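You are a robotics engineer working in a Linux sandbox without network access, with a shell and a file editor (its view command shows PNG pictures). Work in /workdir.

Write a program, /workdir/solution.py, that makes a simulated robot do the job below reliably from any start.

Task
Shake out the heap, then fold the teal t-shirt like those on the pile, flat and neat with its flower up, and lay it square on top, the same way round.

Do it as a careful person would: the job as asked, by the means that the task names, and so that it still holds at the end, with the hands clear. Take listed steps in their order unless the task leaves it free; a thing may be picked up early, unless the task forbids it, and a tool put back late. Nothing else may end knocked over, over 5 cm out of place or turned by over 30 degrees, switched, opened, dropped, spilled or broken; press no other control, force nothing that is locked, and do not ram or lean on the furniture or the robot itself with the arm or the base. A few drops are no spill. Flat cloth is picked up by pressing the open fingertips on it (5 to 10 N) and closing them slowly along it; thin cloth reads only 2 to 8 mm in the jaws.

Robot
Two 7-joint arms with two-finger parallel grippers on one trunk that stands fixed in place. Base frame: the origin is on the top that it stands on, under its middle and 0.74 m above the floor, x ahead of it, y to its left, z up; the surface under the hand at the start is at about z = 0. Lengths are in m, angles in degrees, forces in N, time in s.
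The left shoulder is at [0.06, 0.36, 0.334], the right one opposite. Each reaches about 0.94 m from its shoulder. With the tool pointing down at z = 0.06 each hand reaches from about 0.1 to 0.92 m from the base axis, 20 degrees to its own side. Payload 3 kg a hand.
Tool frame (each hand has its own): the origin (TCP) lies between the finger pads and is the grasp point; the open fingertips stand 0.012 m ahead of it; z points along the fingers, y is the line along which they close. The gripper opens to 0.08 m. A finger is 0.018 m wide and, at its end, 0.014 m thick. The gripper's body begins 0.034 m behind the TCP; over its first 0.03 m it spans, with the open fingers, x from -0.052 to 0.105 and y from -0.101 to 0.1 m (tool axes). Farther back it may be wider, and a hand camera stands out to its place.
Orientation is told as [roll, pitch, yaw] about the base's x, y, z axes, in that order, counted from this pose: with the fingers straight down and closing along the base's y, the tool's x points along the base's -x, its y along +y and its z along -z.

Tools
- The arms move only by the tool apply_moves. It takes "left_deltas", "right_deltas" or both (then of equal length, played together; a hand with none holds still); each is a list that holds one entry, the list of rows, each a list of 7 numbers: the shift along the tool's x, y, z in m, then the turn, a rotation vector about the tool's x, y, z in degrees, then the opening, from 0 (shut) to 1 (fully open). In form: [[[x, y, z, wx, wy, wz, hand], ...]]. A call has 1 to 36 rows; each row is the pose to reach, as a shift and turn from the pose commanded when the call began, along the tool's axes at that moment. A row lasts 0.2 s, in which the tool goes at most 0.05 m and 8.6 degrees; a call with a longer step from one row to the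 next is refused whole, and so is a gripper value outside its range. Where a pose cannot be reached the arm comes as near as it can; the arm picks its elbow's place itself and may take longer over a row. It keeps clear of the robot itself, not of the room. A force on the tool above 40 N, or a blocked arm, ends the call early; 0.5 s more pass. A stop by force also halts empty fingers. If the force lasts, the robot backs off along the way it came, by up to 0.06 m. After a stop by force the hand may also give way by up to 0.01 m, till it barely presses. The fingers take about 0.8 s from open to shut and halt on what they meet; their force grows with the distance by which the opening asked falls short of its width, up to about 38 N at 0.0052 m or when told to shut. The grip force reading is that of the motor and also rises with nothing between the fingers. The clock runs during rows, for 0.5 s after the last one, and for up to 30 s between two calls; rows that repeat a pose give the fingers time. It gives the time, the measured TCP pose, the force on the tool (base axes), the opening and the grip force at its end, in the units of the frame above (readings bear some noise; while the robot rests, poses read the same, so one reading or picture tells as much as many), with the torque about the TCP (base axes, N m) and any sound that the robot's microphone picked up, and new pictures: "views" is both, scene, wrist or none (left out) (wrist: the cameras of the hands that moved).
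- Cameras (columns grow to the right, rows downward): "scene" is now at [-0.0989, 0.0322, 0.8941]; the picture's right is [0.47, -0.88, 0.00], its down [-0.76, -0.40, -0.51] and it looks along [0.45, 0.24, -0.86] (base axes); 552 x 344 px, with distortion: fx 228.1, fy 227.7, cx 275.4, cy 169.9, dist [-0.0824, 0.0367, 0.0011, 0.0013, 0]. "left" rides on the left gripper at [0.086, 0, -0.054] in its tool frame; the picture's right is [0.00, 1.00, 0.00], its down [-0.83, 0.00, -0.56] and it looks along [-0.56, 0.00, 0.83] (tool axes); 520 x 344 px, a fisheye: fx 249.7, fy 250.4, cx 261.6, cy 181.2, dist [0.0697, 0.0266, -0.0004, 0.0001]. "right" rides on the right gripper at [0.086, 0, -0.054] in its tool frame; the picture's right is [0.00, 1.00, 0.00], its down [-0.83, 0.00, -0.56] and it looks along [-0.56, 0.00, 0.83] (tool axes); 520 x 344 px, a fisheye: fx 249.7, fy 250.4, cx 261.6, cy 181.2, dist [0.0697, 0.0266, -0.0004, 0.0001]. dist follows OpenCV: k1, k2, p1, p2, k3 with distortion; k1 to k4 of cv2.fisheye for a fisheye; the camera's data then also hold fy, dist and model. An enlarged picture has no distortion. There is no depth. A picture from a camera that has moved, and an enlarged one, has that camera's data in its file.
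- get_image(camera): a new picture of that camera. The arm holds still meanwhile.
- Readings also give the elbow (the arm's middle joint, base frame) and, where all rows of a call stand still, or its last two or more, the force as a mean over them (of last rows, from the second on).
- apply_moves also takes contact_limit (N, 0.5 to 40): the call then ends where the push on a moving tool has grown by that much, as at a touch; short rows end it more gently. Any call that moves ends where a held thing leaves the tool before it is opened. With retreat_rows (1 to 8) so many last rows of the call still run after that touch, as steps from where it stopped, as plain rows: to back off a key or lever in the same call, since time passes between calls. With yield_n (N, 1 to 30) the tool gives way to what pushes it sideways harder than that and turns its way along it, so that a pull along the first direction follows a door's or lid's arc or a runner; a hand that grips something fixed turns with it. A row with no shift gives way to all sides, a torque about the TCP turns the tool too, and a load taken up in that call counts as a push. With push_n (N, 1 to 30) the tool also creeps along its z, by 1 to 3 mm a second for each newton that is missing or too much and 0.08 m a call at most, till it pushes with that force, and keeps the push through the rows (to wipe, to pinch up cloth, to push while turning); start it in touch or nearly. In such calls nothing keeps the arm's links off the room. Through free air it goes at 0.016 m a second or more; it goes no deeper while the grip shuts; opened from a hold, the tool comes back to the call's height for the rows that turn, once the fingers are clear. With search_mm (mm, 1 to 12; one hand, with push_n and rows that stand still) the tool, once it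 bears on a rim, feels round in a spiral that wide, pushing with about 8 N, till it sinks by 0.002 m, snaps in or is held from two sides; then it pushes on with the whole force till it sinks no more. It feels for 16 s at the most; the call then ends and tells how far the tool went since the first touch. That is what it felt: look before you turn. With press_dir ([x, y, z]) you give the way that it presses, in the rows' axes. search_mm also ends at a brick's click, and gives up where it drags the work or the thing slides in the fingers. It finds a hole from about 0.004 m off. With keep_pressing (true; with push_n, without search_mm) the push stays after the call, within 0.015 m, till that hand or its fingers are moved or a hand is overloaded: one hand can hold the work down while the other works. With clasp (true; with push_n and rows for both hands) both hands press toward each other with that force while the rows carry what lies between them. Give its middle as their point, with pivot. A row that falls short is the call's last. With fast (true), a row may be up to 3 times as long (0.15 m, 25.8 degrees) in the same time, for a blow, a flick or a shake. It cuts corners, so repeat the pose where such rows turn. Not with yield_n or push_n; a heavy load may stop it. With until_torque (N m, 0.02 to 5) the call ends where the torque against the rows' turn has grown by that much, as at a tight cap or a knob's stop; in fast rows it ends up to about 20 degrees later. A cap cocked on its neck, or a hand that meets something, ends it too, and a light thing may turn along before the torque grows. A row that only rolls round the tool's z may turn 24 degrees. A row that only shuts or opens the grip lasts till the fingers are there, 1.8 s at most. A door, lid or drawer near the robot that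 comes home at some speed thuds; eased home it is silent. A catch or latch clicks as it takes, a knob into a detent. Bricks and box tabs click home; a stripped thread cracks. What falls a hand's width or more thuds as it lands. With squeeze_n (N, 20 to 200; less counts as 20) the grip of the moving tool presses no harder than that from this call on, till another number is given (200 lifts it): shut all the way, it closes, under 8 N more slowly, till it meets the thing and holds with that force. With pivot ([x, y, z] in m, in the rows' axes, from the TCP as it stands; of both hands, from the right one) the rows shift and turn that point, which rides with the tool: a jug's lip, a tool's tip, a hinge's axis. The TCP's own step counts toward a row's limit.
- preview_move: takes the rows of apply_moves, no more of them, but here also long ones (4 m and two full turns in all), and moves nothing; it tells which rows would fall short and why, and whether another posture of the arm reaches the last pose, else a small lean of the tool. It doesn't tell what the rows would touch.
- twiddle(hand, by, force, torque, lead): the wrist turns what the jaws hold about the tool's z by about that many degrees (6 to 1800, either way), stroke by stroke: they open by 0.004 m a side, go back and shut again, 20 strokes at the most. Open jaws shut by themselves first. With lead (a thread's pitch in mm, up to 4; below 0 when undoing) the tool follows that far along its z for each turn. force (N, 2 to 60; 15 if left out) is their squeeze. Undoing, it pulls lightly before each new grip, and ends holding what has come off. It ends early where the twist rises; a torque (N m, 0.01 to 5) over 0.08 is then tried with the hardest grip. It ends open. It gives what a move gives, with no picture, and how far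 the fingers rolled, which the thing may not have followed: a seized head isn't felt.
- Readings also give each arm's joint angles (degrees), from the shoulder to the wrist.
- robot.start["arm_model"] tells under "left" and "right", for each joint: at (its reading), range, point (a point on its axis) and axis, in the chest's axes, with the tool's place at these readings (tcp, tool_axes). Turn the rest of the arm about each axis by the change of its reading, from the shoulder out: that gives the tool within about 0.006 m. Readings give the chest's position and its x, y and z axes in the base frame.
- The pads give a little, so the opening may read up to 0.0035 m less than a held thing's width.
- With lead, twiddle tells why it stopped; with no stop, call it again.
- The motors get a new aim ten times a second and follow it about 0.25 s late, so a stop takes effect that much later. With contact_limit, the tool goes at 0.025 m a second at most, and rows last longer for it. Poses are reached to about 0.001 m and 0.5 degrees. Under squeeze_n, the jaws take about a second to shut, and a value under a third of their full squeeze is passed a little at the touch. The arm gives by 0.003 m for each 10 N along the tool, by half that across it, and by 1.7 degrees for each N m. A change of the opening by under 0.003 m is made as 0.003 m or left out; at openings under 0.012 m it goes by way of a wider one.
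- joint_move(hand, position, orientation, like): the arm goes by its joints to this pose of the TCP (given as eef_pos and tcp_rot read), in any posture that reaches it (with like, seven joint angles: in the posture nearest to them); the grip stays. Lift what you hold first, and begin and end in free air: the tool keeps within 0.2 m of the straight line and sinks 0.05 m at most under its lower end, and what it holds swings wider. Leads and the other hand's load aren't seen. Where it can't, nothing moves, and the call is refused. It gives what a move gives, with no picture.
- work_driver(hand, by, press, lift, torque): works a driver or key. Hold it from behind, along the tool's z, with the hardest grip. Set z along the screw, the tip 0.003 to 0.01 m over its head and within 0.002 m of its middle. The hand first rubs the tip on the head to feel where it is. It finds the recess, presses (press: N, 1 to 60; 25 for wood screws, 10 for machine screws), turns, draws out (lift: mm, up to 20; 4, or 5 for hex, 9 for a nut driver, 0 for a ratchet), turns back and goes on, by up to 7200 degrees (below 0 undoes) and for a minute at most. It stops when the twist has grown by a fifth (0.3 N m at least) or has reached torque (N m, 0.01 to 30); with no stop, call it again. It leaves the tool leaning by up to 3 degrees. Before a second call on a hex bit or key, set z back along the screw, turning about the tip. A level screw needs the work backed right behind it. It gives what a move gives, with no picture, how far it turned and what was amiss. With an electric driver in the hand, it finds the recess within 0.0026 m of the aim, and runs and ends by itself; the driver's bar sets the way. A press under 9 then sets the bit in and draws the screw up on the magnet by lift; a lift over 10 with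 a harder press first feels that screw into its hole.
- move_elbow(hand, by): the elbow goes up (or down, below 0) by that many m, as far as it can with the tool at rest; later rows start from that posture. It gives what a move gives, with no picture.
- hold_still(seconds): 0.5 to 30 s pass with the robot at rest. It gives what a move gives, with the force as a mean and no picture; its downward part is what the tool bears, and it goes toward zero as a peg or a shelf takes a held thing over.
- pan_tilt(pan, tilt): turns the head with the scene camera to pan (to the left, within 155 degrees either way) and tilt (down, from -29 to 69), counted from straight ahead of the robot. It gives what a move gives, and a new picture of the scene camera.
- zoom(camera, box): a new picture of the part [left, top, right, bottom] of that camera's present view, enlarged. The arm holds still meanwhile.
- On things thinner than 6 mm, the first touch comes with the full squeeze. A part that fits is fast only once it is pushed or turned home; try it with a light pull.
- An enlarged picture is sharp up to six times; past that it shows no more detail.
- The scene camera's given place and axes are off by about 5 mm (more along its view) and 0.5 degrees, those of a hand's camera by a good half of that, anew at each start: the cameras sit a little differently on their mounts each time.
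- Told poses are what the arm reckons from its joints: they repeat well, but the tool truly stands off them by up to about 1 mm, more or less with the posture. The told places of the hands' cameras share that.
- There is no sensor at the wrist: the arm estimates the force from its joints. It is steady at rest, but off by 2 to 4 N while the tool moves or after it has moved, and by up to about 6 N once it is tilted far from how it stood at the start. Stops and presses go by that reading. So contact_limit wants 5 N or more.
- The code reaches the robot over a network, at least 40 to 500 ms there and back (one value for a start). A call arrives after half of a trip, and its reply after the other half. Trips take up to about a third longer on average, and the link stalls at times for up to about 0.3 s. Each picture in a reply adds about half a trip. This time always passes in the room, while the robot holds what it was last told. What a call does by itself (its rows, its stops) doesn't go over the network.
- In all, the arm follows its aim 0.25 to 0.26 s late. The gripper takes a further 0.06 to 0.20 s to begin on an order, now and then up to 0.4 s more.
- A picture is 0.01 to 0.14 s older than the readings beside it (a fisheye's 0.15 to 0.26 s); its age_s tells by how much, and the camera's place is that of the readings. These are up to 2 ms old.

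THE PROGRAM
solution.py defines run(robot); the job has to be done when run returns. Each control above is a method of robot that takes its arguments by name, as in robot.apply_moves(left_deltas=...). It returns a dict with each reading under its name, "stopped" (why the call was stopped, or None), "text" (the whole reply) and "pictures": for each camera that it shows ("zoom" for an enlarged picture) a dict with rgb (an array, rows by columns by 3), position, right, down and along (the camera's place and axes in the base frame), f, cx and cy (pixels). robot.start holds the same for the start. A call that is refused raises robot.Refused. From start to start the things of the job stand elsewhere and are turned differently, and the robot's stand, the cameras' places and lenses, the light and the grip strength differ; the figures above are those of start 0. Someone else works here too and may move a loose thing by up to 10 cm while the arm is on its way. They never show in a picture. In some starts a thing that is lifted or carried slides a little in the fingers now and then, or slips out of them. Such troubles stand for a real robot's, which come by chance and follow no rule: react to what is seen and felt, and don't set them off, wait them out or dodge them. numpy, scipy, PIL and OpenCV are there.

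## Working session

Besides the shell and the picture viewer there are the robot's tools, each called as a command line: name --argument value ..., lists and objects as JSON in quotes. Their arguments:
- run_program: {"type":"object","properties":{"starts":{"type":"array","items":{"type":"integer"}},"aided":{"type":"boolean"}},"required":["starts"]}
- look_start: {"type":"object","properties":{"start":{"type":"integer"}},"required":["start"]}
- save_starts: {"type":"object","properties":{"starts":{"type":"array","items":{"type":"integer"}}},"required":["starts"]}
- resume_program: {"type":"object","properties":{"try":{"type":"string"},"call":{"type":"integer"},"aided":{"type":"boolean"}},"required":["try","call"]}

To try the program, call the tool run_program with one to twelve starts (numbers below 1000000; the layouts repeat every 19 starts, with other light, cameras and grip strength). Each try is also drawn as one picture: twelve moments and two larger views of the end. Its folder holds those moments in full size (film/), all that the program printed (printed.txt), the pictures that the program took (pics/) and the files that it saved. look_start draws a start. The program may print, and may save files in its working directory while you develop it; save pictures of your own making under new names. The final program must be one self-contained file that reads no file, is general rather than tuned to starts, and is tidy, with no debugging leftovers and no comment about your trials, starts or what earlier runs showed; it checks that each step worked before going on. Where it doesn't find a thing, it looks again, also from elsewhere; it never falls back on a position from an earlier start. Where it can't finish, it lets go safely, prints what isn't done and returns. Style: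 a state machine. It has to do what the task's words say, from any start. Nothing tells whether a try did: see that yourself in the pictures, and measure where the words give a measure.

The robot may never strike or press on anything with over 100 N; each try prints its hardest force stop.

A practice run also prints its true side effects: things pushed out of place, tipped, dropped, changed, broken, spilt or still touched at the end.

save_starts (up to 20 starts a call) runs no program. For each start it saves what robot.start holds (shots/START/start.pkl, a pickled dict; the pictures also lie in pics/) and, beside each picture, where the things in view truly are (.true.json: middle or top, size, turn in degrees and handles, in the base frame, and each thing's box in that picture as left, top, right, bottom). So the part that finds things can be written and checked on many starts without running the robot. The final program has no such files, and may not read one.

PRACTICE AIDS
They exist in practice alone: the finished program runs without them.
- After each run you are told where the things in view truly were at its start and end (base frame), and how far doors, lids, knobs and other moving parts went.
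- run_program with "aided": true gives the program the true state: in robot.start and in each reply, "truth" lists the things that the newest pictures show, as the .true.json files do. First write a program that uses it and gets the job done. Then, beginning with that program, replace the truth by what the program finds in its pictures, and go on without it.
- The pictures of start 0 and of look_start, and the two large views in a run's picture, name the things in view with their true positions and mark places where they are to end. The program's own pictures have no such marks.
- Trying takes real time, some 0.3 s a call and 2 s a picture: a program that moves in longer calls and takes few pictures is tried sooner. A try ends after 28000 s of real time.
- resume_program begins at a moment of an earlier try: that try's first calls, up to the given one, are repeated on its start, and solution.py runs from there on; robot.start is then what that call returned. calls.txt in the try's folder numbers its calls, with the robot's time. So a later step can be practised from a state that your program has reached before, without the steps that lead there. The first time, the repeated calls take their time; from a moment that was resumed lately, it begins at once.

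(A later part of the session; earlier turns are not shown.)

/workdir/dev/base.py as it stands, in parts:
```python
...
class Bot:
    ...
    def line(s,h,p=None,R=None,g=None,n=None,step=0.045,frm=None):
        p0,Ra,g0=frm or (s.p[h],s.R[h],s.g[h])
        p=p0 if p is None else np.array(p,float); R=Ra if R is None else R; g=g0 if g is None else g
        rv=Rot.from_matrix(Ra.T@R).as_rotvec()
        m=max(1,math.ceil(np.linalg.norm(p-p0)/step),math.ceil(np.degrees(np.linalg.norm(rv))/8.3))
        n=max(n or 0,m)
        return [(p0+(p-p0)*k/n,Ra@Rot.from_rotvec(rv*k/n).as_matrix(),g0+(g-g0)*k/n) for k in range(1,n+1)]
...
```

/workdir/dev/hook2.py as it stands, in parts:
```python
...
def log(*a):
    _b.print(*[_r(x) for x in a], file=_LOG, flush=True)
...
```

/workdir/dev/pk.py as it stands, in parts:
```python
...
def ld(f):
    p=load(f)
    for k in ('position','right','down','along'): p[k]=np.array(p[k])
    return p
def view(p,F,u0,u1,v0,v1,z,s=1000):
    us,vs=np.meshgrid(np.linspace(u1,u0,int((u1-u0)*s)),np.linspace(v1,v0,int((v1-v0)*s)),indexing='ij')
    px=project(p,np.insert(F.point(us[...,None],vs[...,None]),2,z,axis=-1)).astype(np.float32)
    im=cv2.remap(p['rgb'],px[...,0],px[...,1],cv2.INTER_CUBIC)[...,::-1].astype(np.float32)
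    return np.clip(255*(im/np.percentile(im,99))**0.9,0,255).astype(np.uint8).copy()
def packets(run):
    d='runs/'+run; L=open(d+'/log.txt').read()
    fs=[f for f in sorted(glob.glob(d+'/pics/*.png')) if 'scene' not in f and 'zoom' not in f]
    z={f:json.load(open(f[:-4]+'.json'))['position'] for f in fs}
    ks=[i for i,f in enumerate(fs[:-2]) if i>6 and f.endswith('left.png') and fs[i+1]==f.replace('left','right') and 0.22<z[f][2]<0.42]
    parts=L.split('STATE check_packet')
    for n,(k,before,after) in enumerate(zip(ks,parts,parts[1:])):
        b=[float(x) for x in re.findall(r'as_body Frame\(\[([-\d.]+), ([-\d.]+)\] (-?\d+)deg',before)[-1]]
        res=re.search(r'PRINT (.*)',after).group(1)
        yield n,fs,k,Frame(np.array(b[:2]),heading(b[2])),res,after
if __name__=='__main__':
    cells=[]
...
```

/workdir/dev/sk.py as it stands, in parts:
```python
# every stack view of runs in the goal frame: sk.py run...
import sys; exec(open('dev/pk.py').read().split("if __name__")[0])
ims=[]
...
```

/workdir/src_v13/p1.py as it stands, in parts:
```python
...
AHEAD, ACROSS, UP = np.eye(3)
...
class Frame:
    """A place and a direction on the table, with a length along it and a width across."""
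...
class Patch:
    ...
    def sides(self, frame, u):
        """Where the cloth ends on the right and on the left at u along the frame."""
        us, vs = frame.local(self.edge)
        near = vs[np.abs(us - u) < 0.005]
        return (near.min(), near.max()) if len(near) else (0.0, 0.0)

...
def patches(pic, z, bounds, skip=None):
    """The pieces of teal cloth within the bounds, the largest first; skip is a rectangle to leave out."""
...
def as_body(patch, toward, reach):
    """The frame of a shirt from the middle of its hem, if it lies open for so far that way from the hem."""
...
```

View /workdir/pics/m.png

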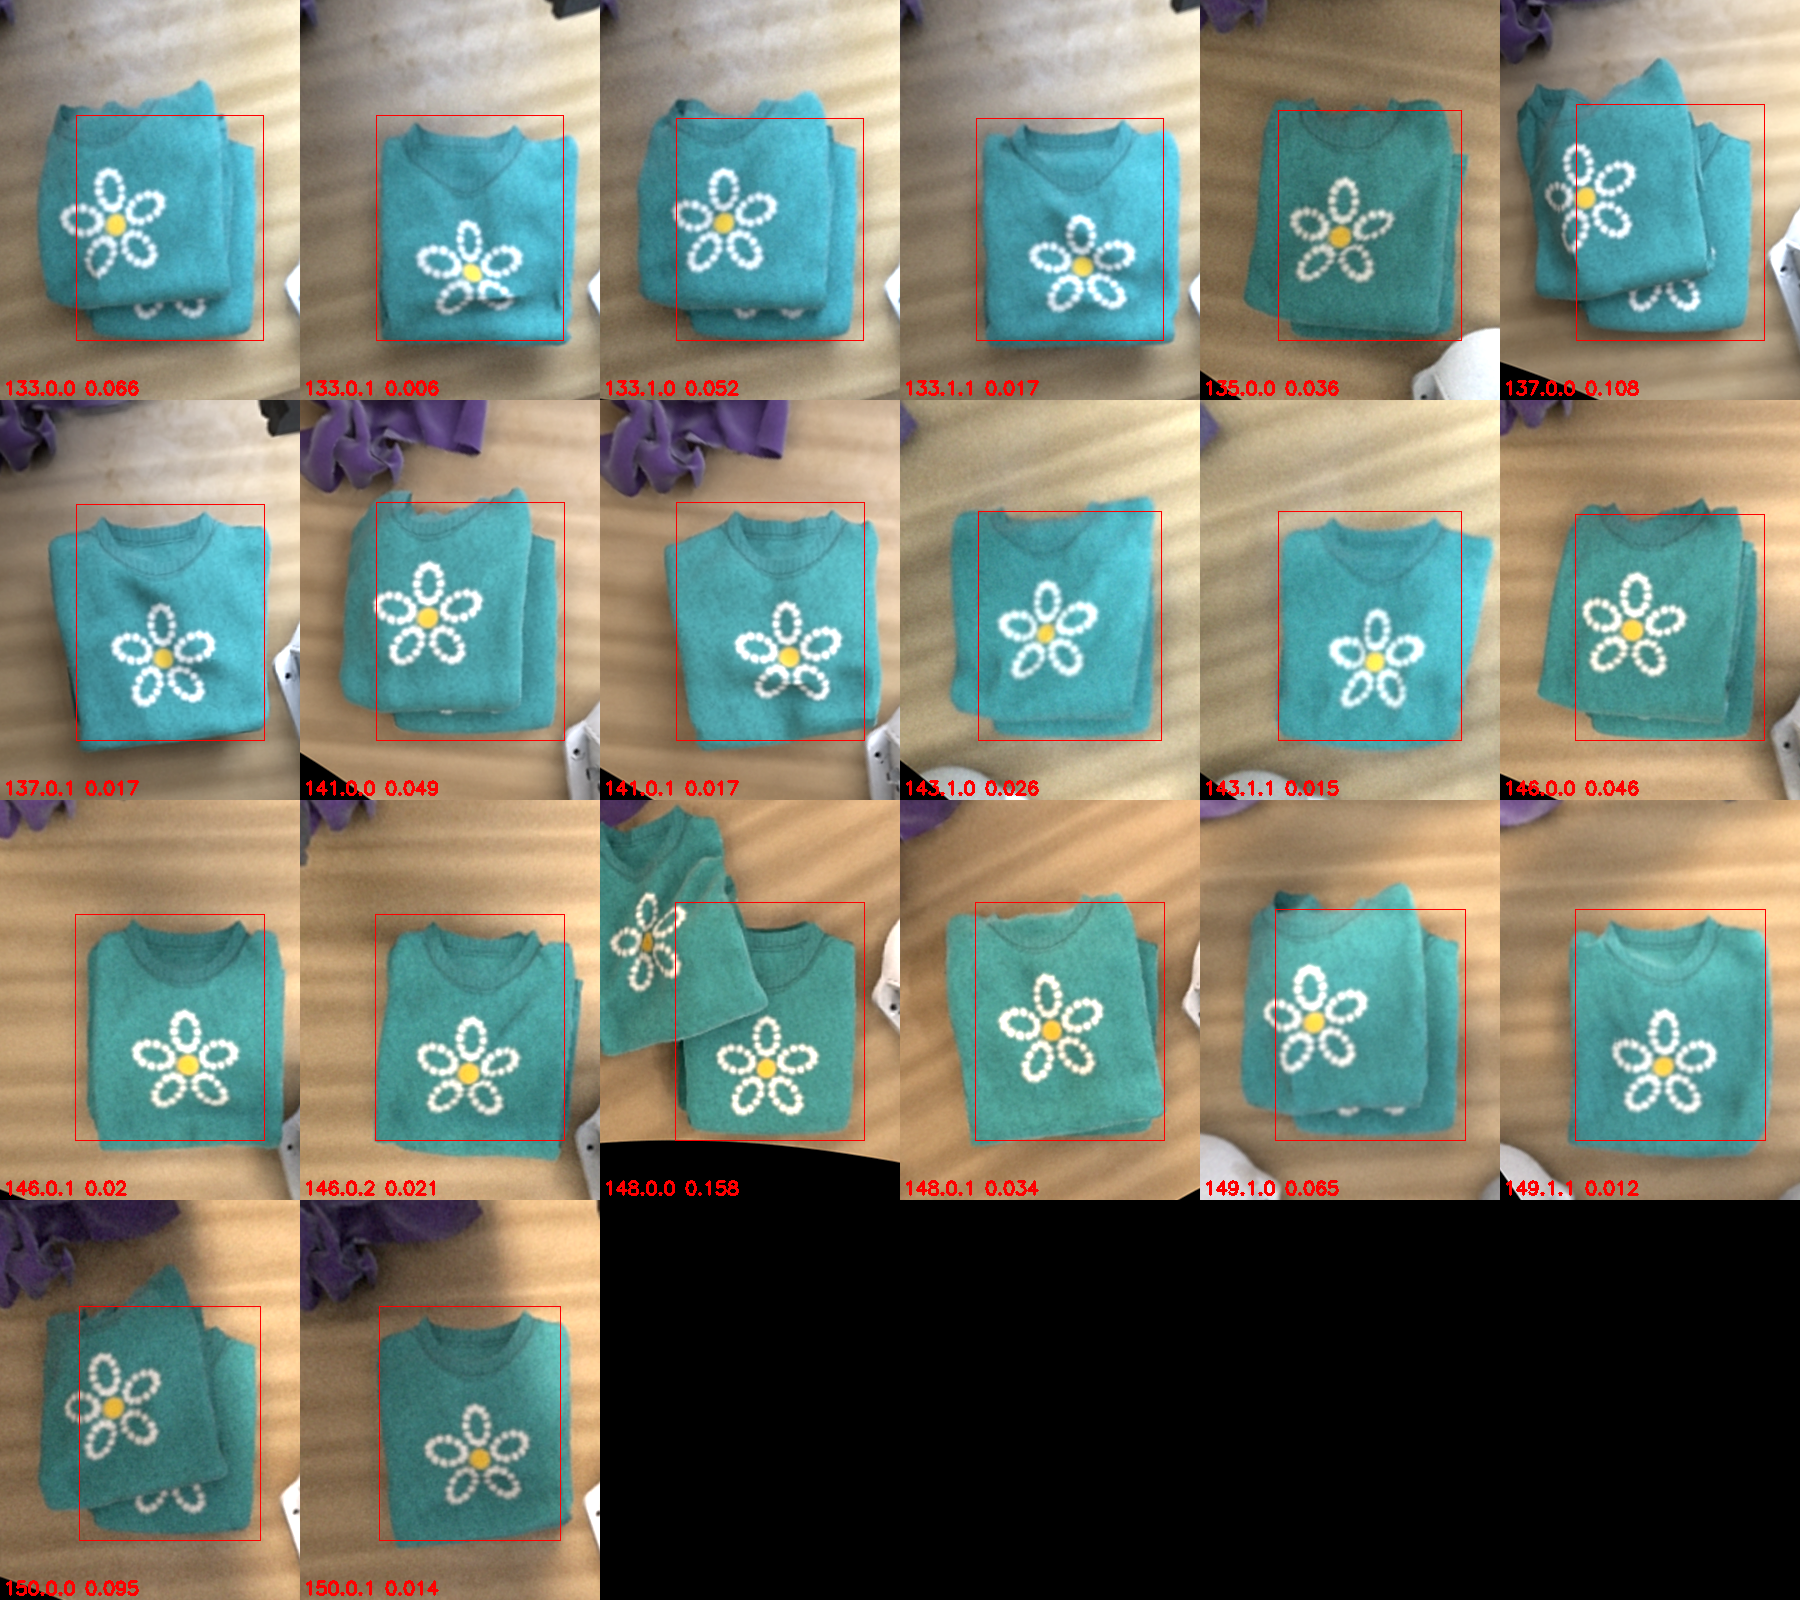

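```bash
cd /workdir && cat > dev/hf.py <<'E'
import sys; exec(open('dev/pk.py').read().split("if __name__")[0])
rows=[]
for run in sys.argv[1:]:
    for n,fs,k,B,res,after in packets(run):
        F=Frame(B.origin,B.along)
        ims=[view(ld(fs[k-1]),F,-0.02,0.47,-0.14,0.14,0.006,700)]
        for j in (0,1): ims.append(view(ld(fs[k+j]),F,-0.02,0.47,-0.14,0.14,0.005,700))
        ims.append(view(ld(fs[k+2]),F,-0.02,0.47,-0.14,0.14,0.015,700))
        im=np.hstack(ims)
        for u in (0,0.1,0.2,0.3,0.4): cv2.line(im,(0,int((0.47-u)*700)),(im.shape[1],int((0.47-u)*700)),(0,0,255),1)
        cv2.putText(im,run[9:]+'.%d'%n,(3,20),0,.6,(0,0,255),2); rows.append(im)
while len(rows)%2: rows.append(rows[0]*0)
cv2.imwrite('pics/m.png',np.vstack([np.hstack(rows[i:i+2]) for i in range(0,len(rows),2)]))
E
python3 dev/hf.py 046_start140 046_start135 046_start149 046_start138 046_start145
```

```text
(no output)
```

View /workdir/pics/m.png

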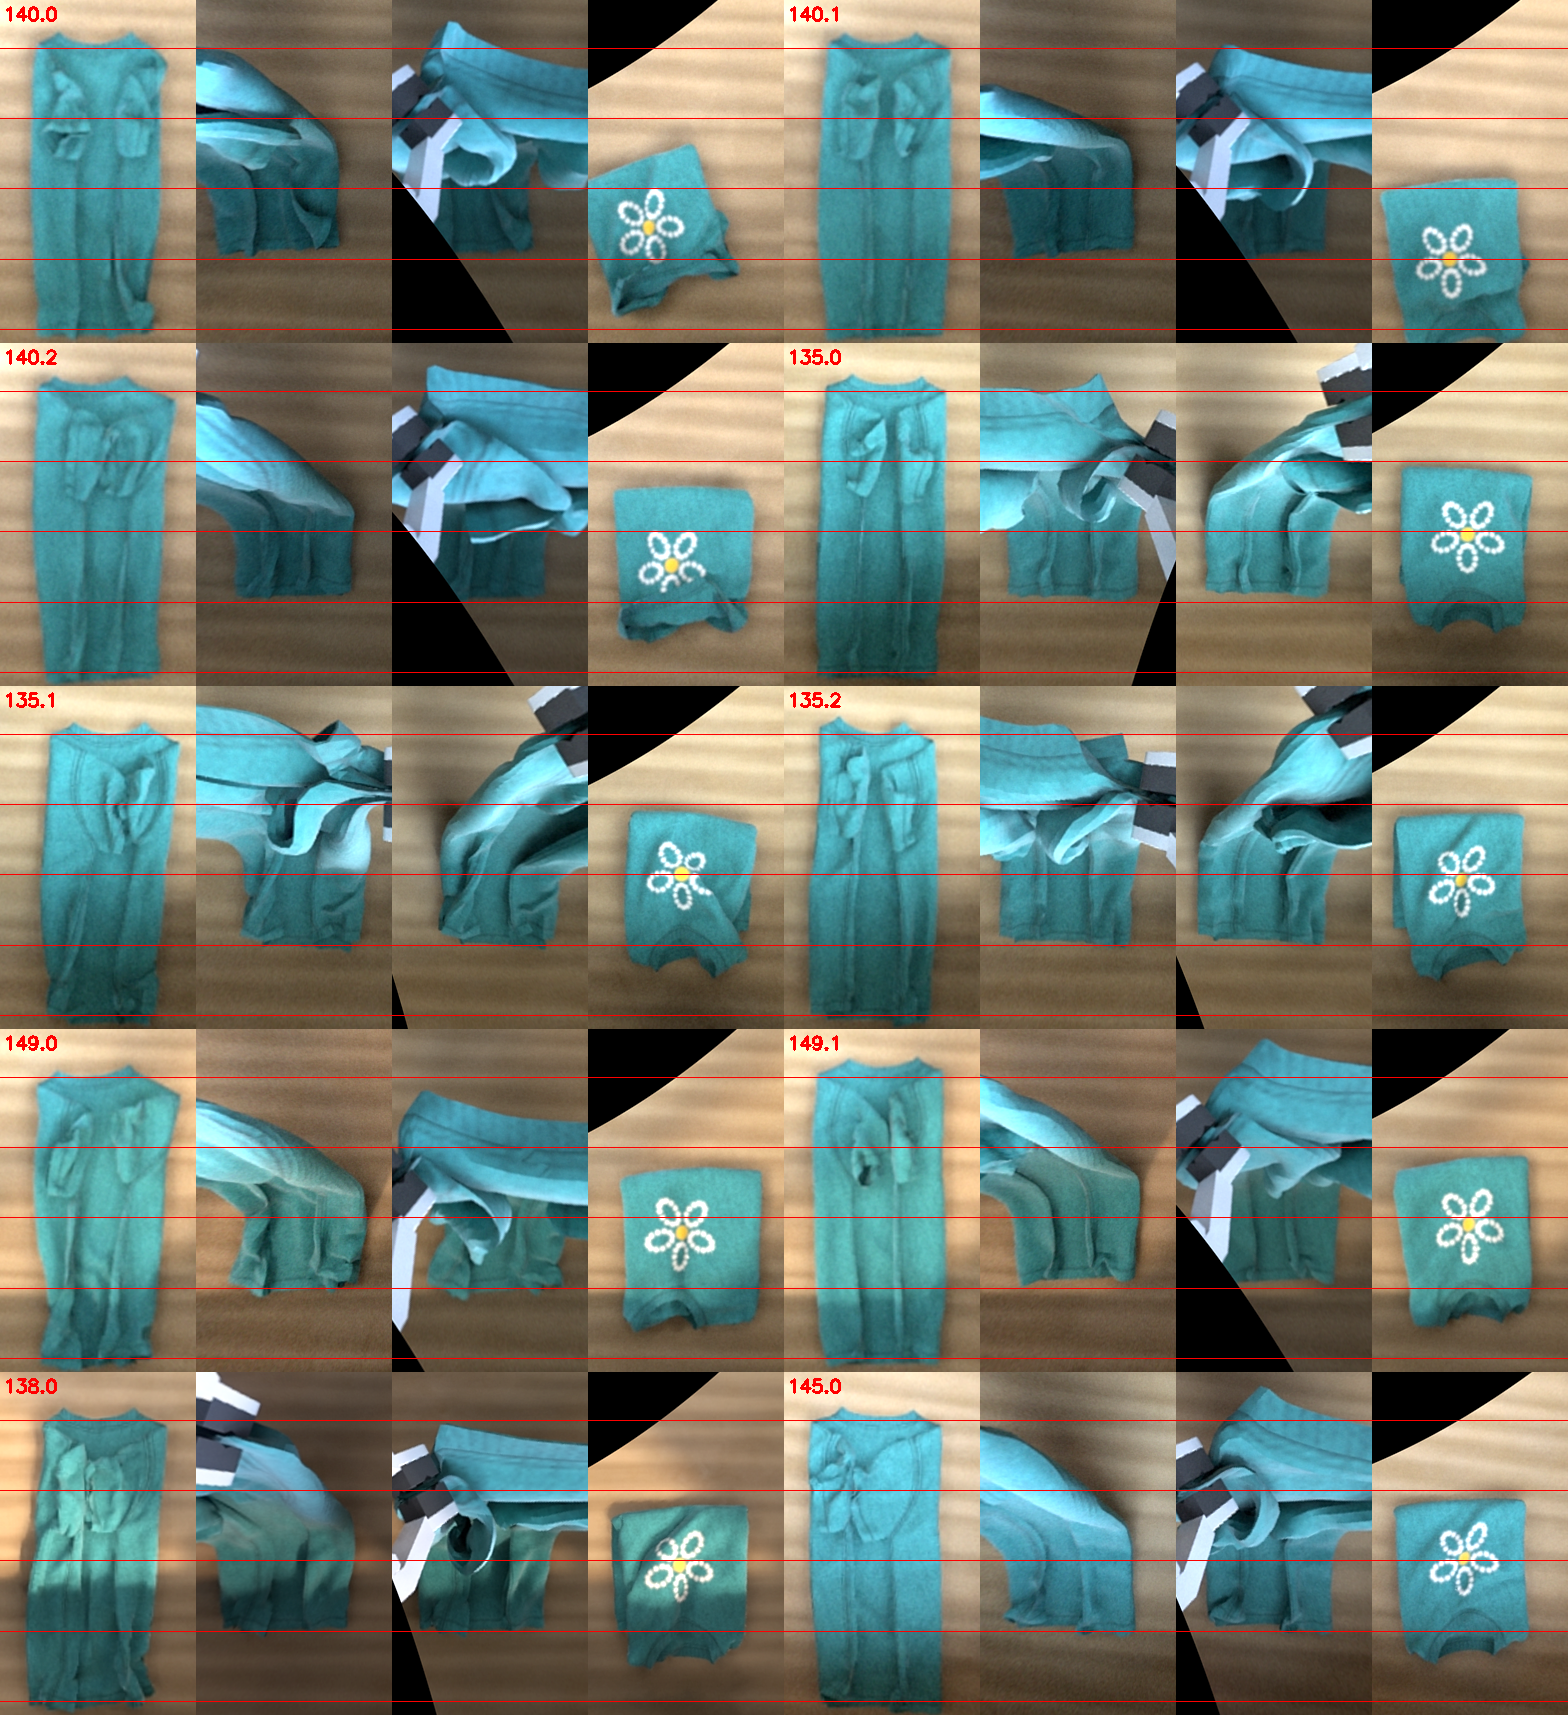

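```bash
cd /workdir && for r in 138 150 148 141 145; do echo == $r; grep -B4 -A2 -E "passed its limit|left the tool" runs/046_start$r/log.txt | grep -v PRINT | cut -c1-260; done
```

```text
== 138
STATE turn_over after call 202 wall 3050
   pinch {'left': [[0.343, 0.151, 0.013], 0.0, [-0.174, 0.0, -0.985]], 'right': [[0.342, -0.172, 0.013], 30.0, [-0.15, -0.087, -0.985]]}
#203 apply n=6 t=441.0 w=3052 | l 0.354 0.152 0.079 F -0.9 1.5 -0.3 w 0.0400 q 31 6 3 157 12 26 24 | r 0.352 -0.166 0.080 F 1.6 1.8 4.3 w 0.0400 q 25 5 8 158 -0 28 3
#204 apply n=3 t=442.9 w=3062 | l 0.344 0.153 0.017 F -0.2 0.7 1.7 w 0.0400 q 30 18 6 156 16 15 20 | r 0.342 -0.173 0.019 F 2.1 3.0 1.9 w 0.0400 q 26 17 6 158 -4 16 6
#205 apply n=14 t=448.2 w=3109 | l 0.343 0.152 0.016 F -0.9 0.5 7.8 w 0.0038 q 30 18 6 156 16 14 20 | r 0.342 -0.172 0.018 F -1.4 3.6 4.8 w 0.0043 q 27 17 5 158 -5 15 7 !! stopped in row 14 (left hand): the force on the tool passed its limit at 40 N (the readi
   let_go {'left': [[0.342, 0.152, 0.016], 0.2, [-0.17, -0.001, -0.985]], 'right': [[0.342, -0.172, 0.018], 29.934, [-0.147, -0.089, -0.985]]}
#206 apply n=1 t=449.3 w=3119 | l 0.343 0.152 0.016 F -0.1 1.8 5.3 w 0.0275 q 30 18 6 156 16 14 20 | r 0.342 -0.172 0.018 F -2.0 3.1 4.9 w 0.0281 q 27 17 5 158 -5 15 7
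#207 apply n=3 t=450.5 w=3125 | l 0.354 0.151 0.084 F -0.2 1.5 -0.9 w 0.0278 q 31 5 4 158 12 26 24 | r 0.351 -0.167 0.086 F -0.1 1.8 0.2 w 0.0281 q 25 4 8 158 -0 28 4
#208 apply n=6 t=453.1 w=3129 | l 0.419 0.341 0.359 F -0.7 -1.2 -0.2 w 0.0799 q 14 -36 -10 148 -6 67 8 | r 0.420 -0.360 0.359 F 0.0 1.8 1.6 w 0.0797 q 6 -35 -5 148 -3 67 3
STATE turn_over after call 208 wall 3129
#209 apply n=9 t=455.7 w=3132 | r 0.461 0.059 0.436 F 0.2 1.8 2.5 w 0.0797 q 34 16 20 81 -18 102 -36
--
STATE spread_by_shoulders after call 236 wall 3641
   pinch {'left': [[0.34, 0.177, 0.013], 0.0, [-0.174, 0.0, -0.985]], 'right': [[0.36, -0.167, 0.013], 0.0, [-0.174, 0.0, -0.985]]}
#237 apply n=6 t=537.5 w=3644 | l 0.351 0.177 0.082 F -0.4 2.1 1.5 w 0.0400 q 16 4 15 160 10 25 22 | r 0.371 -0.168 0.079 F 0.0 0.6 3.2 w 0.0397 q 20 6 11 156 8 26 24
#238 apply n=3 t=538.7 w=3647 | l 0.341 0.177 0.021 F -0.8 0.0 1.5 w 0.0400 q 18 16 13 159 7 14 24 | r 0.361 -0.168 0.018 F -0.3 0.2 3.5 w 0.0397 q 21 18 10 156 6 15 25
#239 apply n=14 t=540.8 w=3663 | l 0.341 0.177 0.017 F -0.6 1.3 1.1 w 0.0400 q 18 17 13 159 6 12 24 | r 0.361 -0.168 0.016 F -0.8 -0.2 7.5 w 0.0397 q 22 19 9 156 6 14 25 !! stopped in row 8 (left hand): the force on the tool passed its limit at 40 N (the readi
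   let_go {'left': [[0.34, 0.177, 0.017], 0.118, [-0.175, -0.002, -0.985]], 'right': [[0.361, -0.168, 0.016], -0.135, [-0.162, -0.006, -0.987]]}
#240 apply n=1 t=542.2 w=3674 | l 0.341 0.176 0.016 F -0.4 1.2 4.4 w 0.0273 q 18 18 12 159 6 12 25 | r 0.362 -0.168 0.017 F -1.1 -0.1 6.4 w 0.0265 q 22 19 9 156 5 14 25
#241 apply n=3 t=543.4 w=3683 | l 0.353 0.177 0.085 F -1.1 0.4 -0.8 w 0.0270 q 16 3 15 160 10 26 22 | r 0.373 -0.168 0.085 F -1.7 0.7 2.2 w 0.0262 q 20 5 11 156 8 27 24
#242 apply n=6 t=545.8 w=3687 | l 0.419 0.340 0.358 F -0.3 1.2 0.0 w 0.0799 q 3 -35 0 148 0 67 3 | r 0.421 -0.360 0.359 F 0.0 -1.3 3.0 w 0.0799 q 6 -35 -5 148 -3 67 3
STATE spread_by_shoulders after call 242 wall 3687
#243 apply n=9 t=548.4 w=3691 | r 0.461 0.059 0.436 F 0.8 1.8 0.9 w 0.0799 q 34 16 21 81 -18 102 -36
== 150
STATE fold_half after call 96 wall 1507
   pinch {'left': [[0.214, 0.081, 0.018], -108.112, [0.16, 0.22, -0.962]], 'right': [[0.2, -0.063, 0.019], -48.112, [-0.426, 0.568, -0.704]]}
#97 apply n=10 t=244.9 w=1513 | l 0.202 0.065 0.082 F 1.8 -0.8 1.2 w 0.0460 q 34 2 31 161 -33 29 -11 | r 0.227 -0.103 0.068 F 1.3 -1.6 3.0 w 0.0456 q 26 7 15 163 82 44 8
#98 apply n=3 t=246.6 w=1521 | l 0.212 0.078 0.024 F 1.0 -1.0 -1.2 w 0.0460 q 36 17 22 157 -59 25 7 | r 0.203 -0.072 0.029 F 1.7 -0.3 2.8 w 0.0456 q 29 18 18 158 95 39 -0
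#99 apply n=14 t=249.5 w=1559 | l 0.214 0.080 0.017 F 1.1 -0.6 1.8 w 0.0217 q 36 18 21 157 -61 24 8 | r 0.199 -0.066 0.022 F 2.3 -0.1 2.4 w 0.0228 q 30 20 19 157 97 39 -2 !! stopped in row 10 (left hand): the force on the tool passed its limit at 40 N (the rea
   let_go {'left': [[0.214, 0.08, 0.017], -108.153, [0.156, 0.224, -0.962]], 'right': [[0.199, -0.066, 0.022], -47.933, [-0.43, 0.568, -0.702]]}
#100 apply n=1 t=251.3 w=1582 | l 0.214 0.080 0.017 F 0.0 -0.4 1.7 w 0.0274 q 36 18 20 157 -61 24 9 | r 0.199 -0.066 0.022 F 2.3 -0.1 2.4 w 0.0277 q 30 20 19 157 97 39 -2
#101 apply n=3 t=252.8 w=1595 | l 0.202 0.065 0.084 F 0.8 0.3 -1.9 w 0.0274 q 33 2 33 162 -32 29 -12 | r 0.229 -0.106 0.072 F 1.6 0.5 0.4 w 0.0277 q 25 6 15 164 82 44 8
#102 apply n=12 t=257.3 w=1601 | l 0.420 0.341 0.360 F 0.6 -2.3 0.6 w 0.0798 q 2 -35 1 148 1 67 2 | r 0.420 -0.361 0.360 F 0.3 0.3 0.3 w 0.0802 q 3 -35 -3 148 -2 67 1
STATE fold_half after call 102 wall 1601
#103 apply n=9 t=260.3 w=1603 | r 0.383 0.056 0.438 F -1.3 -1.3 0.7 w 0.0802 q 33 6 26 94 -14 100 -31
== 148
   lowest_tip [0.341, 0.081, 0.393]
#278 apply n=6 t=630.4 w=4317 | r 0.341 0.081 0.389 F 0.4 4.1 -5.2 w 0.0800 q 29 -4 8 146 116 90 36
#279 apply n=1 t=631.9 w=4327 | r 0.341 0.081 0.389 F 0.7 3.6 -4.7 w 0.0024 q 29 -4 8 146 116 90 36
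STATE pass_over after call 279 wall 4327
#280 apply n=16 t=634.0 w=4375 | l 0.357 0.051 0.624 F 0.2 -2.8 -1.9 w 0.0044 q 12 -18 18 95 25 106 49 | r 0.347 0.019 0.441 F 0.8 5.0 -2.6 w 0.0024 q 25 -20 4 151 108 85 48 !! stopped in row 7 (left hand): the force on the tool passed its limit at 40 N (the r
STATE recover after call 280 wall 4375
#281 apply n=1 t=635.3 w=4437 | r 0.347 0.019 0.441 F 0.9 5.1 -2.9 w 0.0296 q 25 -20 4 151 108 85 48
== 141
STATE turn_over after call 143 wall 2774
   pinch {'left': [[0.242, 0.157, 0.015], 0.0, [-0.5, 0.0, -0.866]], 'right': [[0.236, -0.155, 0.014], 30.0, [-0.296, -0.171, -0.94]]}
#144 apply n=6 t=336.4 w=2777 | l 0.275 0.158 0.072 F 1.1 0.9 -0.5 w 0.0399 q 5 7 30 158 20 43 18 | r 0.256 -0.143 0.077 F 2.0 -1.6 -1.0 w 0.0395 q 12 2 34 162 7 36 10
#145 apply n=3 t=337.7 w=2783 | l 0.244 0.158 0.020 F 2.1 0.7 0.1 w 0.0399 q 8 18 29 160 18 30 20 | r 0.238 -0.154 0.019 F 1.8 -0.5 3.0 w 0.0399 q 15 16 26 163 -7 23 19
#146 apply n=14 t=343.3 w=2831 | l 0.242 0.158 0.017 F 1.5 -1.4 2.1 w 0.0042 q 8 18 29 160 18 30 19 | r 0.237 -0.155 0.018 F -0.6 0.7 1.5 w 0.0070 q 16 16 26 163 -7 23 20 !! stopped in row 11 (right hand): the held thing left the tool; the commanded pose is no
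   let_go {'left': [[0.242, 0.158, 0.017], -0.25, [-0.505, 0.001, -0.863]], 'right': [[0.237, -0.155, 0.018], 29.573, [-0.297, -0.177, -0.938]]}
#147 apply n=1 t=349.0 w=2873 | l 0.242 0.158 0.018 F 1.7 0.3 1.1 w 0.0276 q 8 18 29 160 19 30 19 | r 0.237 -0.155 0.018 F -0.8 0.1 0.0 w 0.0283 q 16 16 26 163 -7 23 20
#148 apply n=3 t=350.4 w=2882 | l 0.277 0.158 0.078 F 2.4 0.1 0.5 w 0.0276 q 5 6 30 157 20 44 17 | r 0.257 -0.142 0.084 F 0.3 1.1 -2.2 w 0.0283 q 11 1 35 162 8 37 9
#149 apply n=7 t=353.3 w=2886 | l 0.420 0.339 0.360 F 0.0 -0.2 -1.1 w 0.0798 q -8 -35 10 148 6 68 -2 | r 0.420 -0.361 0.359 F -0.6 -0.9 0.3 w 0.0801 q -9 -35 8 148 5 67 -5
STATE turn_over after call 149 wall 2886
#150 apply n=9 t=355.9 w=2889 | r 0.371 -0.060 0.436 F 1.4 -2.7 -1.7 w 0.0801 q -12 -42 38 136 47 76 99
== 145
   pinch {'left': [[0.387, -0.333, 0.014], 1.991, [0.342, 0.012, -0.94]], 'right': [[0.665, -0.297, 0.014], -22.009, [0.317, -0.128, -0.94]]}
#243 apply n=10 t=555.0 w=3521 | l 0.362 -0.334 0.076 F 0.6 1.4 -1.2 w 0.0350 q 59 55 15 76 -42 51 96 | r 0.643 -0.288 0.080 F -0.8 -1.2 0.9 w 0.0353 q 5 28 -1 126 -47 11 71
#244 apply n=3 t=556.2 w=3527 | l 0.383 -0.334 0.019 F -1.6 -0.3 1.8 w 0.0350 q 59 63 14 69 -42 48 95 | r 0.663 -0.296 0.023 F -2.3 0.3 -0.5 w 0.0353 q 6 38 -4 119 -51 8 76
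#245 apply n=14 t=559.5 w=3556 | l 0.383 -0.324 0.018 F -0.4 -0.5 9.1 w 0.0019 q 58 61 13 73 -43 46 96 | r 0.671 -0.287 0.016 F -2.3 -4.6 7.9 w 0.0024 q 7 40 -4 116 -51 8 76
#246 apply n=7 t=560.8 w=3566 | l 0.386 -0.278 0.055 F -1.0 -1.4 -0.4 w 0.0000 q 55 50 13 89 -44 42 98 | r 0.664 -0.252 0.044 F -0.8 -2.2 0.1 w 0.0024 q 8 36 -1 119 -48 12 76 !! stopped in row 4 (left hand): the held thing left the tool; the commanded pose is 
STATE recover after call 246 wall 3566
#247 apply n=1 t=562.0 w=3574 | l 0.386 -0.279 0.055 F -0.7 -1.3 -0.2 w 0.0300 q 55 50 13 88 -44 42 98
```

```bash
cd /workdir && for r in runs/046_*; do echo == $r; awk '/STATE fold_half/{p=1} /STATE check_packet/{p=0} p' $r/log.txt | grep -A3 "let_go" | grep -E "^#" | sed -E 's/ q [-0-9 ]*//g; s/w=[0-9]+//' | awk 'NR%3==2' | cut -c1-170; done; for r in 135 138 141 143 148 149; do echo == $r; grep -E "excess|check_flat|as_body" runs/046_start$r/log.txt | cut -c1-120; done
```

```text
== runs/046_start133
#101 apply n=4 t=215.0  | l 0.611 0.074 0.035 F -2.0 -3.3 0.7 w 0.0282| r 0.628 -0.073 0.037 F -1.2 -1.2 -1.3 w 0.0279
#299 apply n=4 t=691.4  | l 0.615 0.062 0.033 F -2.1 -2.0 -2.1 w 0.0282| r 0.618 -0.084 0.040 F -2.2 0.8 -1.2 w 0.0282
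== runs/046_start135
#100 apply n=5 t=215.9  | l 0.605 0.069 0.036 F 2.2 -0.8 3.2 w 0.0280| r 0.621 -0.078 0.043 F -2.5 -1.6 2.2 w 0.0275
#247 apply n=4 t=557.2  | l 0.629 0.079 0.033 F 1.7 1.2 1.9 w 0.0283| r 0.629 -0.082 0.041 F -3.1 0.7 3.7 w 0.0283
#364 apply n=4 t=816.3  | l 0.591 0.062 0.031 F 3.4 -0.3 1.4 w 0.0275| r 0.631 -0.076 0.041 F -1.1 0.4 3.5 w 0.0280
== runs/046_start137
#111 apply n=5 t=258.6  | l 0.525 0.067 0.045 F -0.7 0.4 -0.8 w 0.0280| r 0.529 -0.091 0.035 F 1.3 -1.7 -0.5 w 0.0280
== runs/046_start138
#303 apply n=4 t=691.7  | l 0.616 0.064 0.037 F -2.0 -0.5 -0.8 w 0.0275| r 0.605 -0.085 0.039 F -1.1 -0.4 6.5 w 0.0278
== runs/046_start140
#139 apply n=5 t=329.4  | l 0.620 -0.088 0.044 F -0.3 -1.8 1.5 w 0.0277| r 0.630 -0.245 0.035 F -3.7 2.3 3.1 w 0.0276
#247 apply n=4 t=582.9  | l 0.630 -0.110 0.036 F -1.8 -1.6 2.8 w 0.0277| r 0.629 -0.261 0.035 F -1.9 3.0 3.3 w 0.0274
#376 apply n=5 t=910.7  | l 0.616 -0.109 0.043 F -1.0 -1.3 0.3 w 0.0283| r 0.630 -0.280 0.033 F 1.9 1.8 -0.2 w 0.0276
== runs/046_start141
#228 apply n=4 t=560.4  | l 0.537 0.085 0.034 F -0.8 -0.5 2.1 w 0.0283| r 0.558 -0.078 0.036 F -1.4 -4.0 -0.3 w 0.0280
== runs/046_start143
#148 apply n=5 t=364.1  | l 0.617 -0.086 0.042 F 0.8 0.5 0.8 w 0.0277| r 0.622 -0.243 0.035 F 1.6 0.3 0.5 w 0.0286
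#309 apply n=5 t=769.5  | l 0.611 -0.099 0.041 F 0.7 0.3 2.1 w 0.0282| r 0.614 -0.271 0.035 F 1.3 1.1 2.0 w 0.0277
== runs/046_start145
#140 apply n=5 t=303.6  | l 0.610 -0.081 0.039 F -1.5 -0.6 -0.4 w 0.0283| r 0.617 -0.244 0.036 F -0.4 0.1 -1.6 w 0.0278
== runs/046_start146
#112 apply n=4 t=224.4  | l 0.617 0.074 0.034 F -5.0 -2.3 5.0 w 0.0281| r 0.604 -0.061 0.033 F -0.4 -0.2 0.9 w 0.0281
== runs/046_start148
#107 apply n=4 t=241.6  | l 0.534 0.076 0.033 F -1.2 0.0 0.3 w 0.0276| r 0.532 -0.073 0.034 F 2.0 4.2 -1.9 w 0.0284
== runs/046_start149
#153 apply n=5 t=358.3  | l 0.621 -0.086 0.043 F -0.7 1.0 2.5 w 0.0277| r 0.620 -0.263 0.034 F 0.1 0.1 0.8 w 0.0281
#290 apply n=5 t=687.7  | l 0.623 -0.107 0.044 F -0.8 1.1 1.9 w 0.0277| r 0.617 -0.263 0.035 F -1.7 -1.1 -1.5 w 0.0279
== runs/046_start150
#101 apply n=3 t=252.8  | l 0.202 0.065 0.084 F 0.8 0.3 -1.9 w 0.0274| r 0.229 -0.106 0.072 F 1.6 0.5 0.4 w 0.0277
#112 apply n=5 t=286.0  | l 0.522 0.065 0.042 F 0.3 -1.2 -0.8 w 0.0277| r 0.521 -0.085 0.035 F -0.6 0.9 0.1 w 0.0281
== 135
STATE check_flat after call 65 wall 1068
   as_body Frame([0.691, -0.006] 179deg 0.429x0.309) flower 0.0 area 0.133
   excess 1.0 allow 0.0 u0 0.324 [13, 17, 18]
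   excess 1.0 allow 0.0 u0 0.03 [-1, 2, 3, 1, 3, 0, -2, -3, -2, -3, -4, -8]
   excess -1.0 allow 0.003 u0 0.324 [3, 2, 2]
   excess -1.0 allow 0.003 u0 0.03 [-10, -11, -8, -4, -3, -2, -3, -4, -3, -2, -3, -5]
STATE check_flat after call 185 wall 2913
   as_body Frame([0.694, -0.011] 178deg 0.432x0.302) flower 38.959 area 0.132
STATE check_flat after call 211 wall 3246
   as_body Frame([0.694, -0.008] 180deg 0.427x0.307) flower 0.0 area 0.13
   excess 1.0 allow 0.0 u0 0.322 [70, 68, 68]
   excess 1.0 allow 0.0 u0 0.03 [-24, -22, -15, -11, -8, -7, -7, -8, -7, -10, -10, -10]
   excess -1.0 allow 0.006 u0 0.322 [15, 16, 17]
   excess -1.0 allow 0.006 u0 0.03 [-6, -8, -9, -5, -4, -4, -4, 1, 3, 5, 5, 8]
STATE check_flat after call 326 wall 4774
   as_body Frame([0.688, -0.003] -180deg 0.432x0.306) flower 0.0 area 0.13
   excess 1.0 allow 0.0 u0 0.327 [123, 112, 101]
   excess 1.0 allow 0.0 u0 0.03 [10, 8, 5, 4, 2, -2, -9, -15, -21, -24, -29, -28]
   excess -1.0 allow 0.012 u0 0.327 [5, 4, 3]
   excess -1.0 allow 0.012 u0 0.03 [-18, -15, -12, -7, -6, -3, -2, -3, -3, 0, -1, -3]
== 138
STATE check_flat after call 73 wall 1060
   as_body Frame([0.683, 0.001] -176deg 0.428x0.299) flower 0.0 area 0.126
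STATE check_flat after call 99 wall 1482
   as_body Frame([0.69, 0.005] -176deg 0.430x0.306) flower 0.0 area 0.129
STATE check_flat after call 115 wall 1763
   as_body Frame([0.693, 0.002] -174deg 0.425x0.299) flower 0.0 area 0.126
   excess 1.0 allow 0.0 u0 0.32 [59, 49, 39]
   excess 1.0 allow 0.0 u0 0.03 [-13, -17, -19, -19, -19, -20, -23, -28, -31, -31, -35, -38]
STATE check_flat after call 199 wall 3042
   as_body Frame([0.687, 0.003] -179deg 0.425x0.305) flower 51.9 area 0.128
STATE check_flat after call 233 wall 3633
   as_body Frame([0.671, 0.002] 176deg 0.409x0.290) flower 0.0 area 0.124
STATE check_flat after call 266 wall 4148
   as_body Frame([0.687, -0.003] 178deg 0.422x0.311) flower 0.0 area 0.132
   excess 1.0 allow 0.0 u0 0.317 [14, 17, 19]
   excess 1.0 allow 0.0 u0 0.03 [7, 7, 7, 5, 3, 1, 0, 0, -2, -5, -9, -10]
   excess -1.0 allow 0.004 u0 0.317 [57, 55, 54]
   excess -1.0 allow 0.004 u0 0.03 [-11, -22, -17, -13, -11, -11, -11, -12, -10, -8, -6, -5]
== 141
STATE check_flat after call 140 wall 2766
   as_body Frame([0.599, 0.004] 179deg 0.439x0.313) flower 48.08 area 0.136
STATE check_flat after call 179 wall 3417
   as_body Frame([0.597, 0.013] -177deg 0.415x0.313) flower 0.0 area 0.128
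STATE check_flat after call 193 wall 3643
   as_body Frame([0.614, 0.012] -176deg 0.423x0.310) flower 0.0 area 0.13
   excess 1.0 allow 0.0 u0 0.318 [16, 15, 13]
   excess 1.0 allow 0.0 u0 0.03 [0, 1, 5, 7, 9, 9, 9, 8, 7, 7, 5, 3]
   excess -1.0 allow -0.004 u0 0.318 [20, 22, 23]
   excess -1.0 allow -0.004 u0 0.03 [-23, -26, -22, -16, -11, -3, 2, 3, 4, 8, 13, 16]
== 143
STATE check_flat after call 83 wall 1249
   as_body Frame([0.685, -0.183] 179deg 0.430x0.313) flower 41.005 area 0.133
STATE check_flat after call 110 wall 1836
   as_body Frame([0.689, -0.175] 179deg 0.420x0.313) flower 0.0 area 0.131
   excess 1.0 allow 0.0 u0 0.315 [32, 31, 28]
   excess 1.0 allow 0.0 u0 0.03 [-10, -10, -6, -5, -5, -5, -5, -6, -6, -7, -8, -9]
   excess -1.0 allow 0.005 u0 0.315 [27, 27, 26]
   excess -1.0 allow 0.005 u0 0.03 [0, 3, 4, 9, 12, 12, 13, 11, 14, 15, 15, 16]
STATE check_flat after call 220 wall 3518
   as_body Frame([0.682, -0.184] -178deg 0.430x0.305) flower 0.0 area 0.129
STATE check_flat after call 233 wall 3705
   as_body Frame([0.691, -0.182] -179deg 0.423x0.306) flower 0.0 area 0.126
STATE check_flat after call 247 wall 3921
   as_body Frame([0.708, -0.176] -179deg 0.423x0.299) flower 0.0 area 0.124
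STATE check_flat after call 271 wall 4371
   as_body Frame([0.684, -0.19] 179deg 0.427x0.294) flower 0.0 area 0.126
   excess 1.0 allow 0.0 u0 0.322 [19, 20, 21]
   excess 1.0 allow 0.0 u0 0.03 [-24, -16, -10, -8, -5, -4, 1, 5, 7, 12, 15, 18]
   excess -1.0 allow -0.008 u0 0.322 [7, 6, 5]
   excess -1.0 allow -0.008 u0 0.03 [2, 3, 4, 5, 5, 6, 5, 4, 4, 5, 6, 6]
== 148
STATE check_flat after call 71 wall 1126
   as_body Frame([0.598, -0.004] 178deg 0.424x0.308) flower 0.0 area 0.131
   excess 1.0 allow 0.0 u0 0.319 [15, 15, 15]
   excess 1.0 allow 0.0 u0 0.03 [-2, 1, 4, 3, 2, 2, 0, -1, -2, -2, -3, -5]
   excess -1.0 allow 0.002 u0 0.319 [6, 6, 5]
   excess -1.0 allow 0.002 u0 0.03 [-5, 1, 4, 3, 4, 5, 7, 3, 2, 3, 4, 3]
== 149
STATE check_flat after call 83 wall 1246
   as_body Frame([0.692, -0.175] -179deg 0.433x0.314) flower 53.695 area 0.135
STATE check_flat after call 109 wall 1958
   as_body Frame([0.693, -0.182] 179deg 0.428x0.310) flower 0.0 area 0.128
   excess 1.0 allow 0.0 u0 0.323 [6, 6, 6]
   excess 1.0 allow 0.0 u0 0.03 [-23, -31, -27, -20, -10, -6, -1, 0, 3, 1, -2, 3]
   excess -1.0 allow -0.001 u0 0.323 [25, 27, 28]
   excess -1.0 allow -0.001 u0 0.03 [-16, -8, -5, -4, 0, 1, 2, 3, 4, 11, 17, 20]
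STATE check_flat after call 224 wall 3480
   as_body Frame([0.699, -0.165] 180deg 0.435x0.306) flower 52.746 area 0.135
STATE check_flat after call 251 wall 3911
   as_body Frame([0.69, -0.184] -180deg 0.431x0.316) flower 0.0 area 0.135
   excess 1.0 allow 0.0 u0 0.326 [29, 29, 31]
   excess 1.0 allow 0.0 u0 0.03 [-4, -2, 1, 3, 4, 5, 5, 5, 8, 7, 6, 2]
   excess -1.0 allow -0.004 u0 0.326 [6, 6, 8]
   excess -1.0 allow -0.004 u0 0.03 [-5, -1, 2, 4, 1, 1, 1, -1, -4, -2, -2, -3]
```

```bash
cd /workdir && cat > dev/cf.py <<'E'
# check_flat views: cf.py run...
import sys; exec(open('dev/pk.py').read().split("if __name__")[0])
ims=[]
for run in sys.argv[1:]:
    d='runs/'+run; L=open(d+'/log.txt').read()
    fs=[f for f in sorted(glob.glob(d+'/pics/*.png')) if 'scene' not in f and 'zoom' not in f]
    for f in fs:
        p=ld(f)
        if p['position'][2]<0.48 or p['along'][2]>-0.8: continue
        ps=patches(p,0.006,Frame(np.array([0.1,p['position'][1]-0.05]),AHEAD[:2],0.65,0.7))
        if not ps or ps[0].flower_area>0.001: continue
        B=as_body(ps[0],-AHEAD[:2],0.2)
        if B is None or B.origin[0]<0.55: continue
        im=view(p,B,0.1,0.47,-0.25,0.25,0.006,700)
        cv2.putText(im,run[9:]+f[-14:-10]+' %.3f %.3f L%.3f'%(*ps[0].sides(B,B.length-0.105),B.length),(3,250),0,.55,(0,0,255),2); ims.append(im)
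while len(ims)%5: ims.append(ims[0]*0)
cv2.imwrite('pics/m.png',np.vstack([np.hstack(ims[i:i+5]) for i in range(0,len(ims),5)]))
E
python3 dev/cf.py 046_start138 046_start141 046_start143 046_start135 046_start149 046_start145 046_start137; for v in 9 10 11 12; do grep -E "over = |sweeps=dict" src_v$v/p3.py; done
```

```text
        over = ((-0.15, 0.195), (-0.1, 0.155), (-0.05, 0.1), (-0.015, 0.052), (0.0, 0.036), (0.04, 0.036))
        over = ((-0.15, 0.195), (-0.1, 0.155), (-0.05, 0.1), (-0.015, 0.052), (0.0, 0.036), (0.04, 0.036))
        self.let_go(HANDS, sweeps=dict.fromkeys(HANDS, 0.04 * onward))
        over = ((-0.15, 0.195), (-0.1, 0.155), (-0.05, 0.1), (-0.015, 0.052), (0.0, 0.036), (0.04, 0.036))
        self.let_go(HANDS, sweeps=dict.fromkeys(HANDS, 0.04 * onward))
        over = ((-0.15, 0.195), (-0.1, 0.155), (-0.05, 0.1), (-0.015, 0.052), (0.0, 0.036), (0.055, 0.038))
        self.let_go(HANDS, sweeps=dict.fromkeys(HANDS, 0.055 * onward))
```

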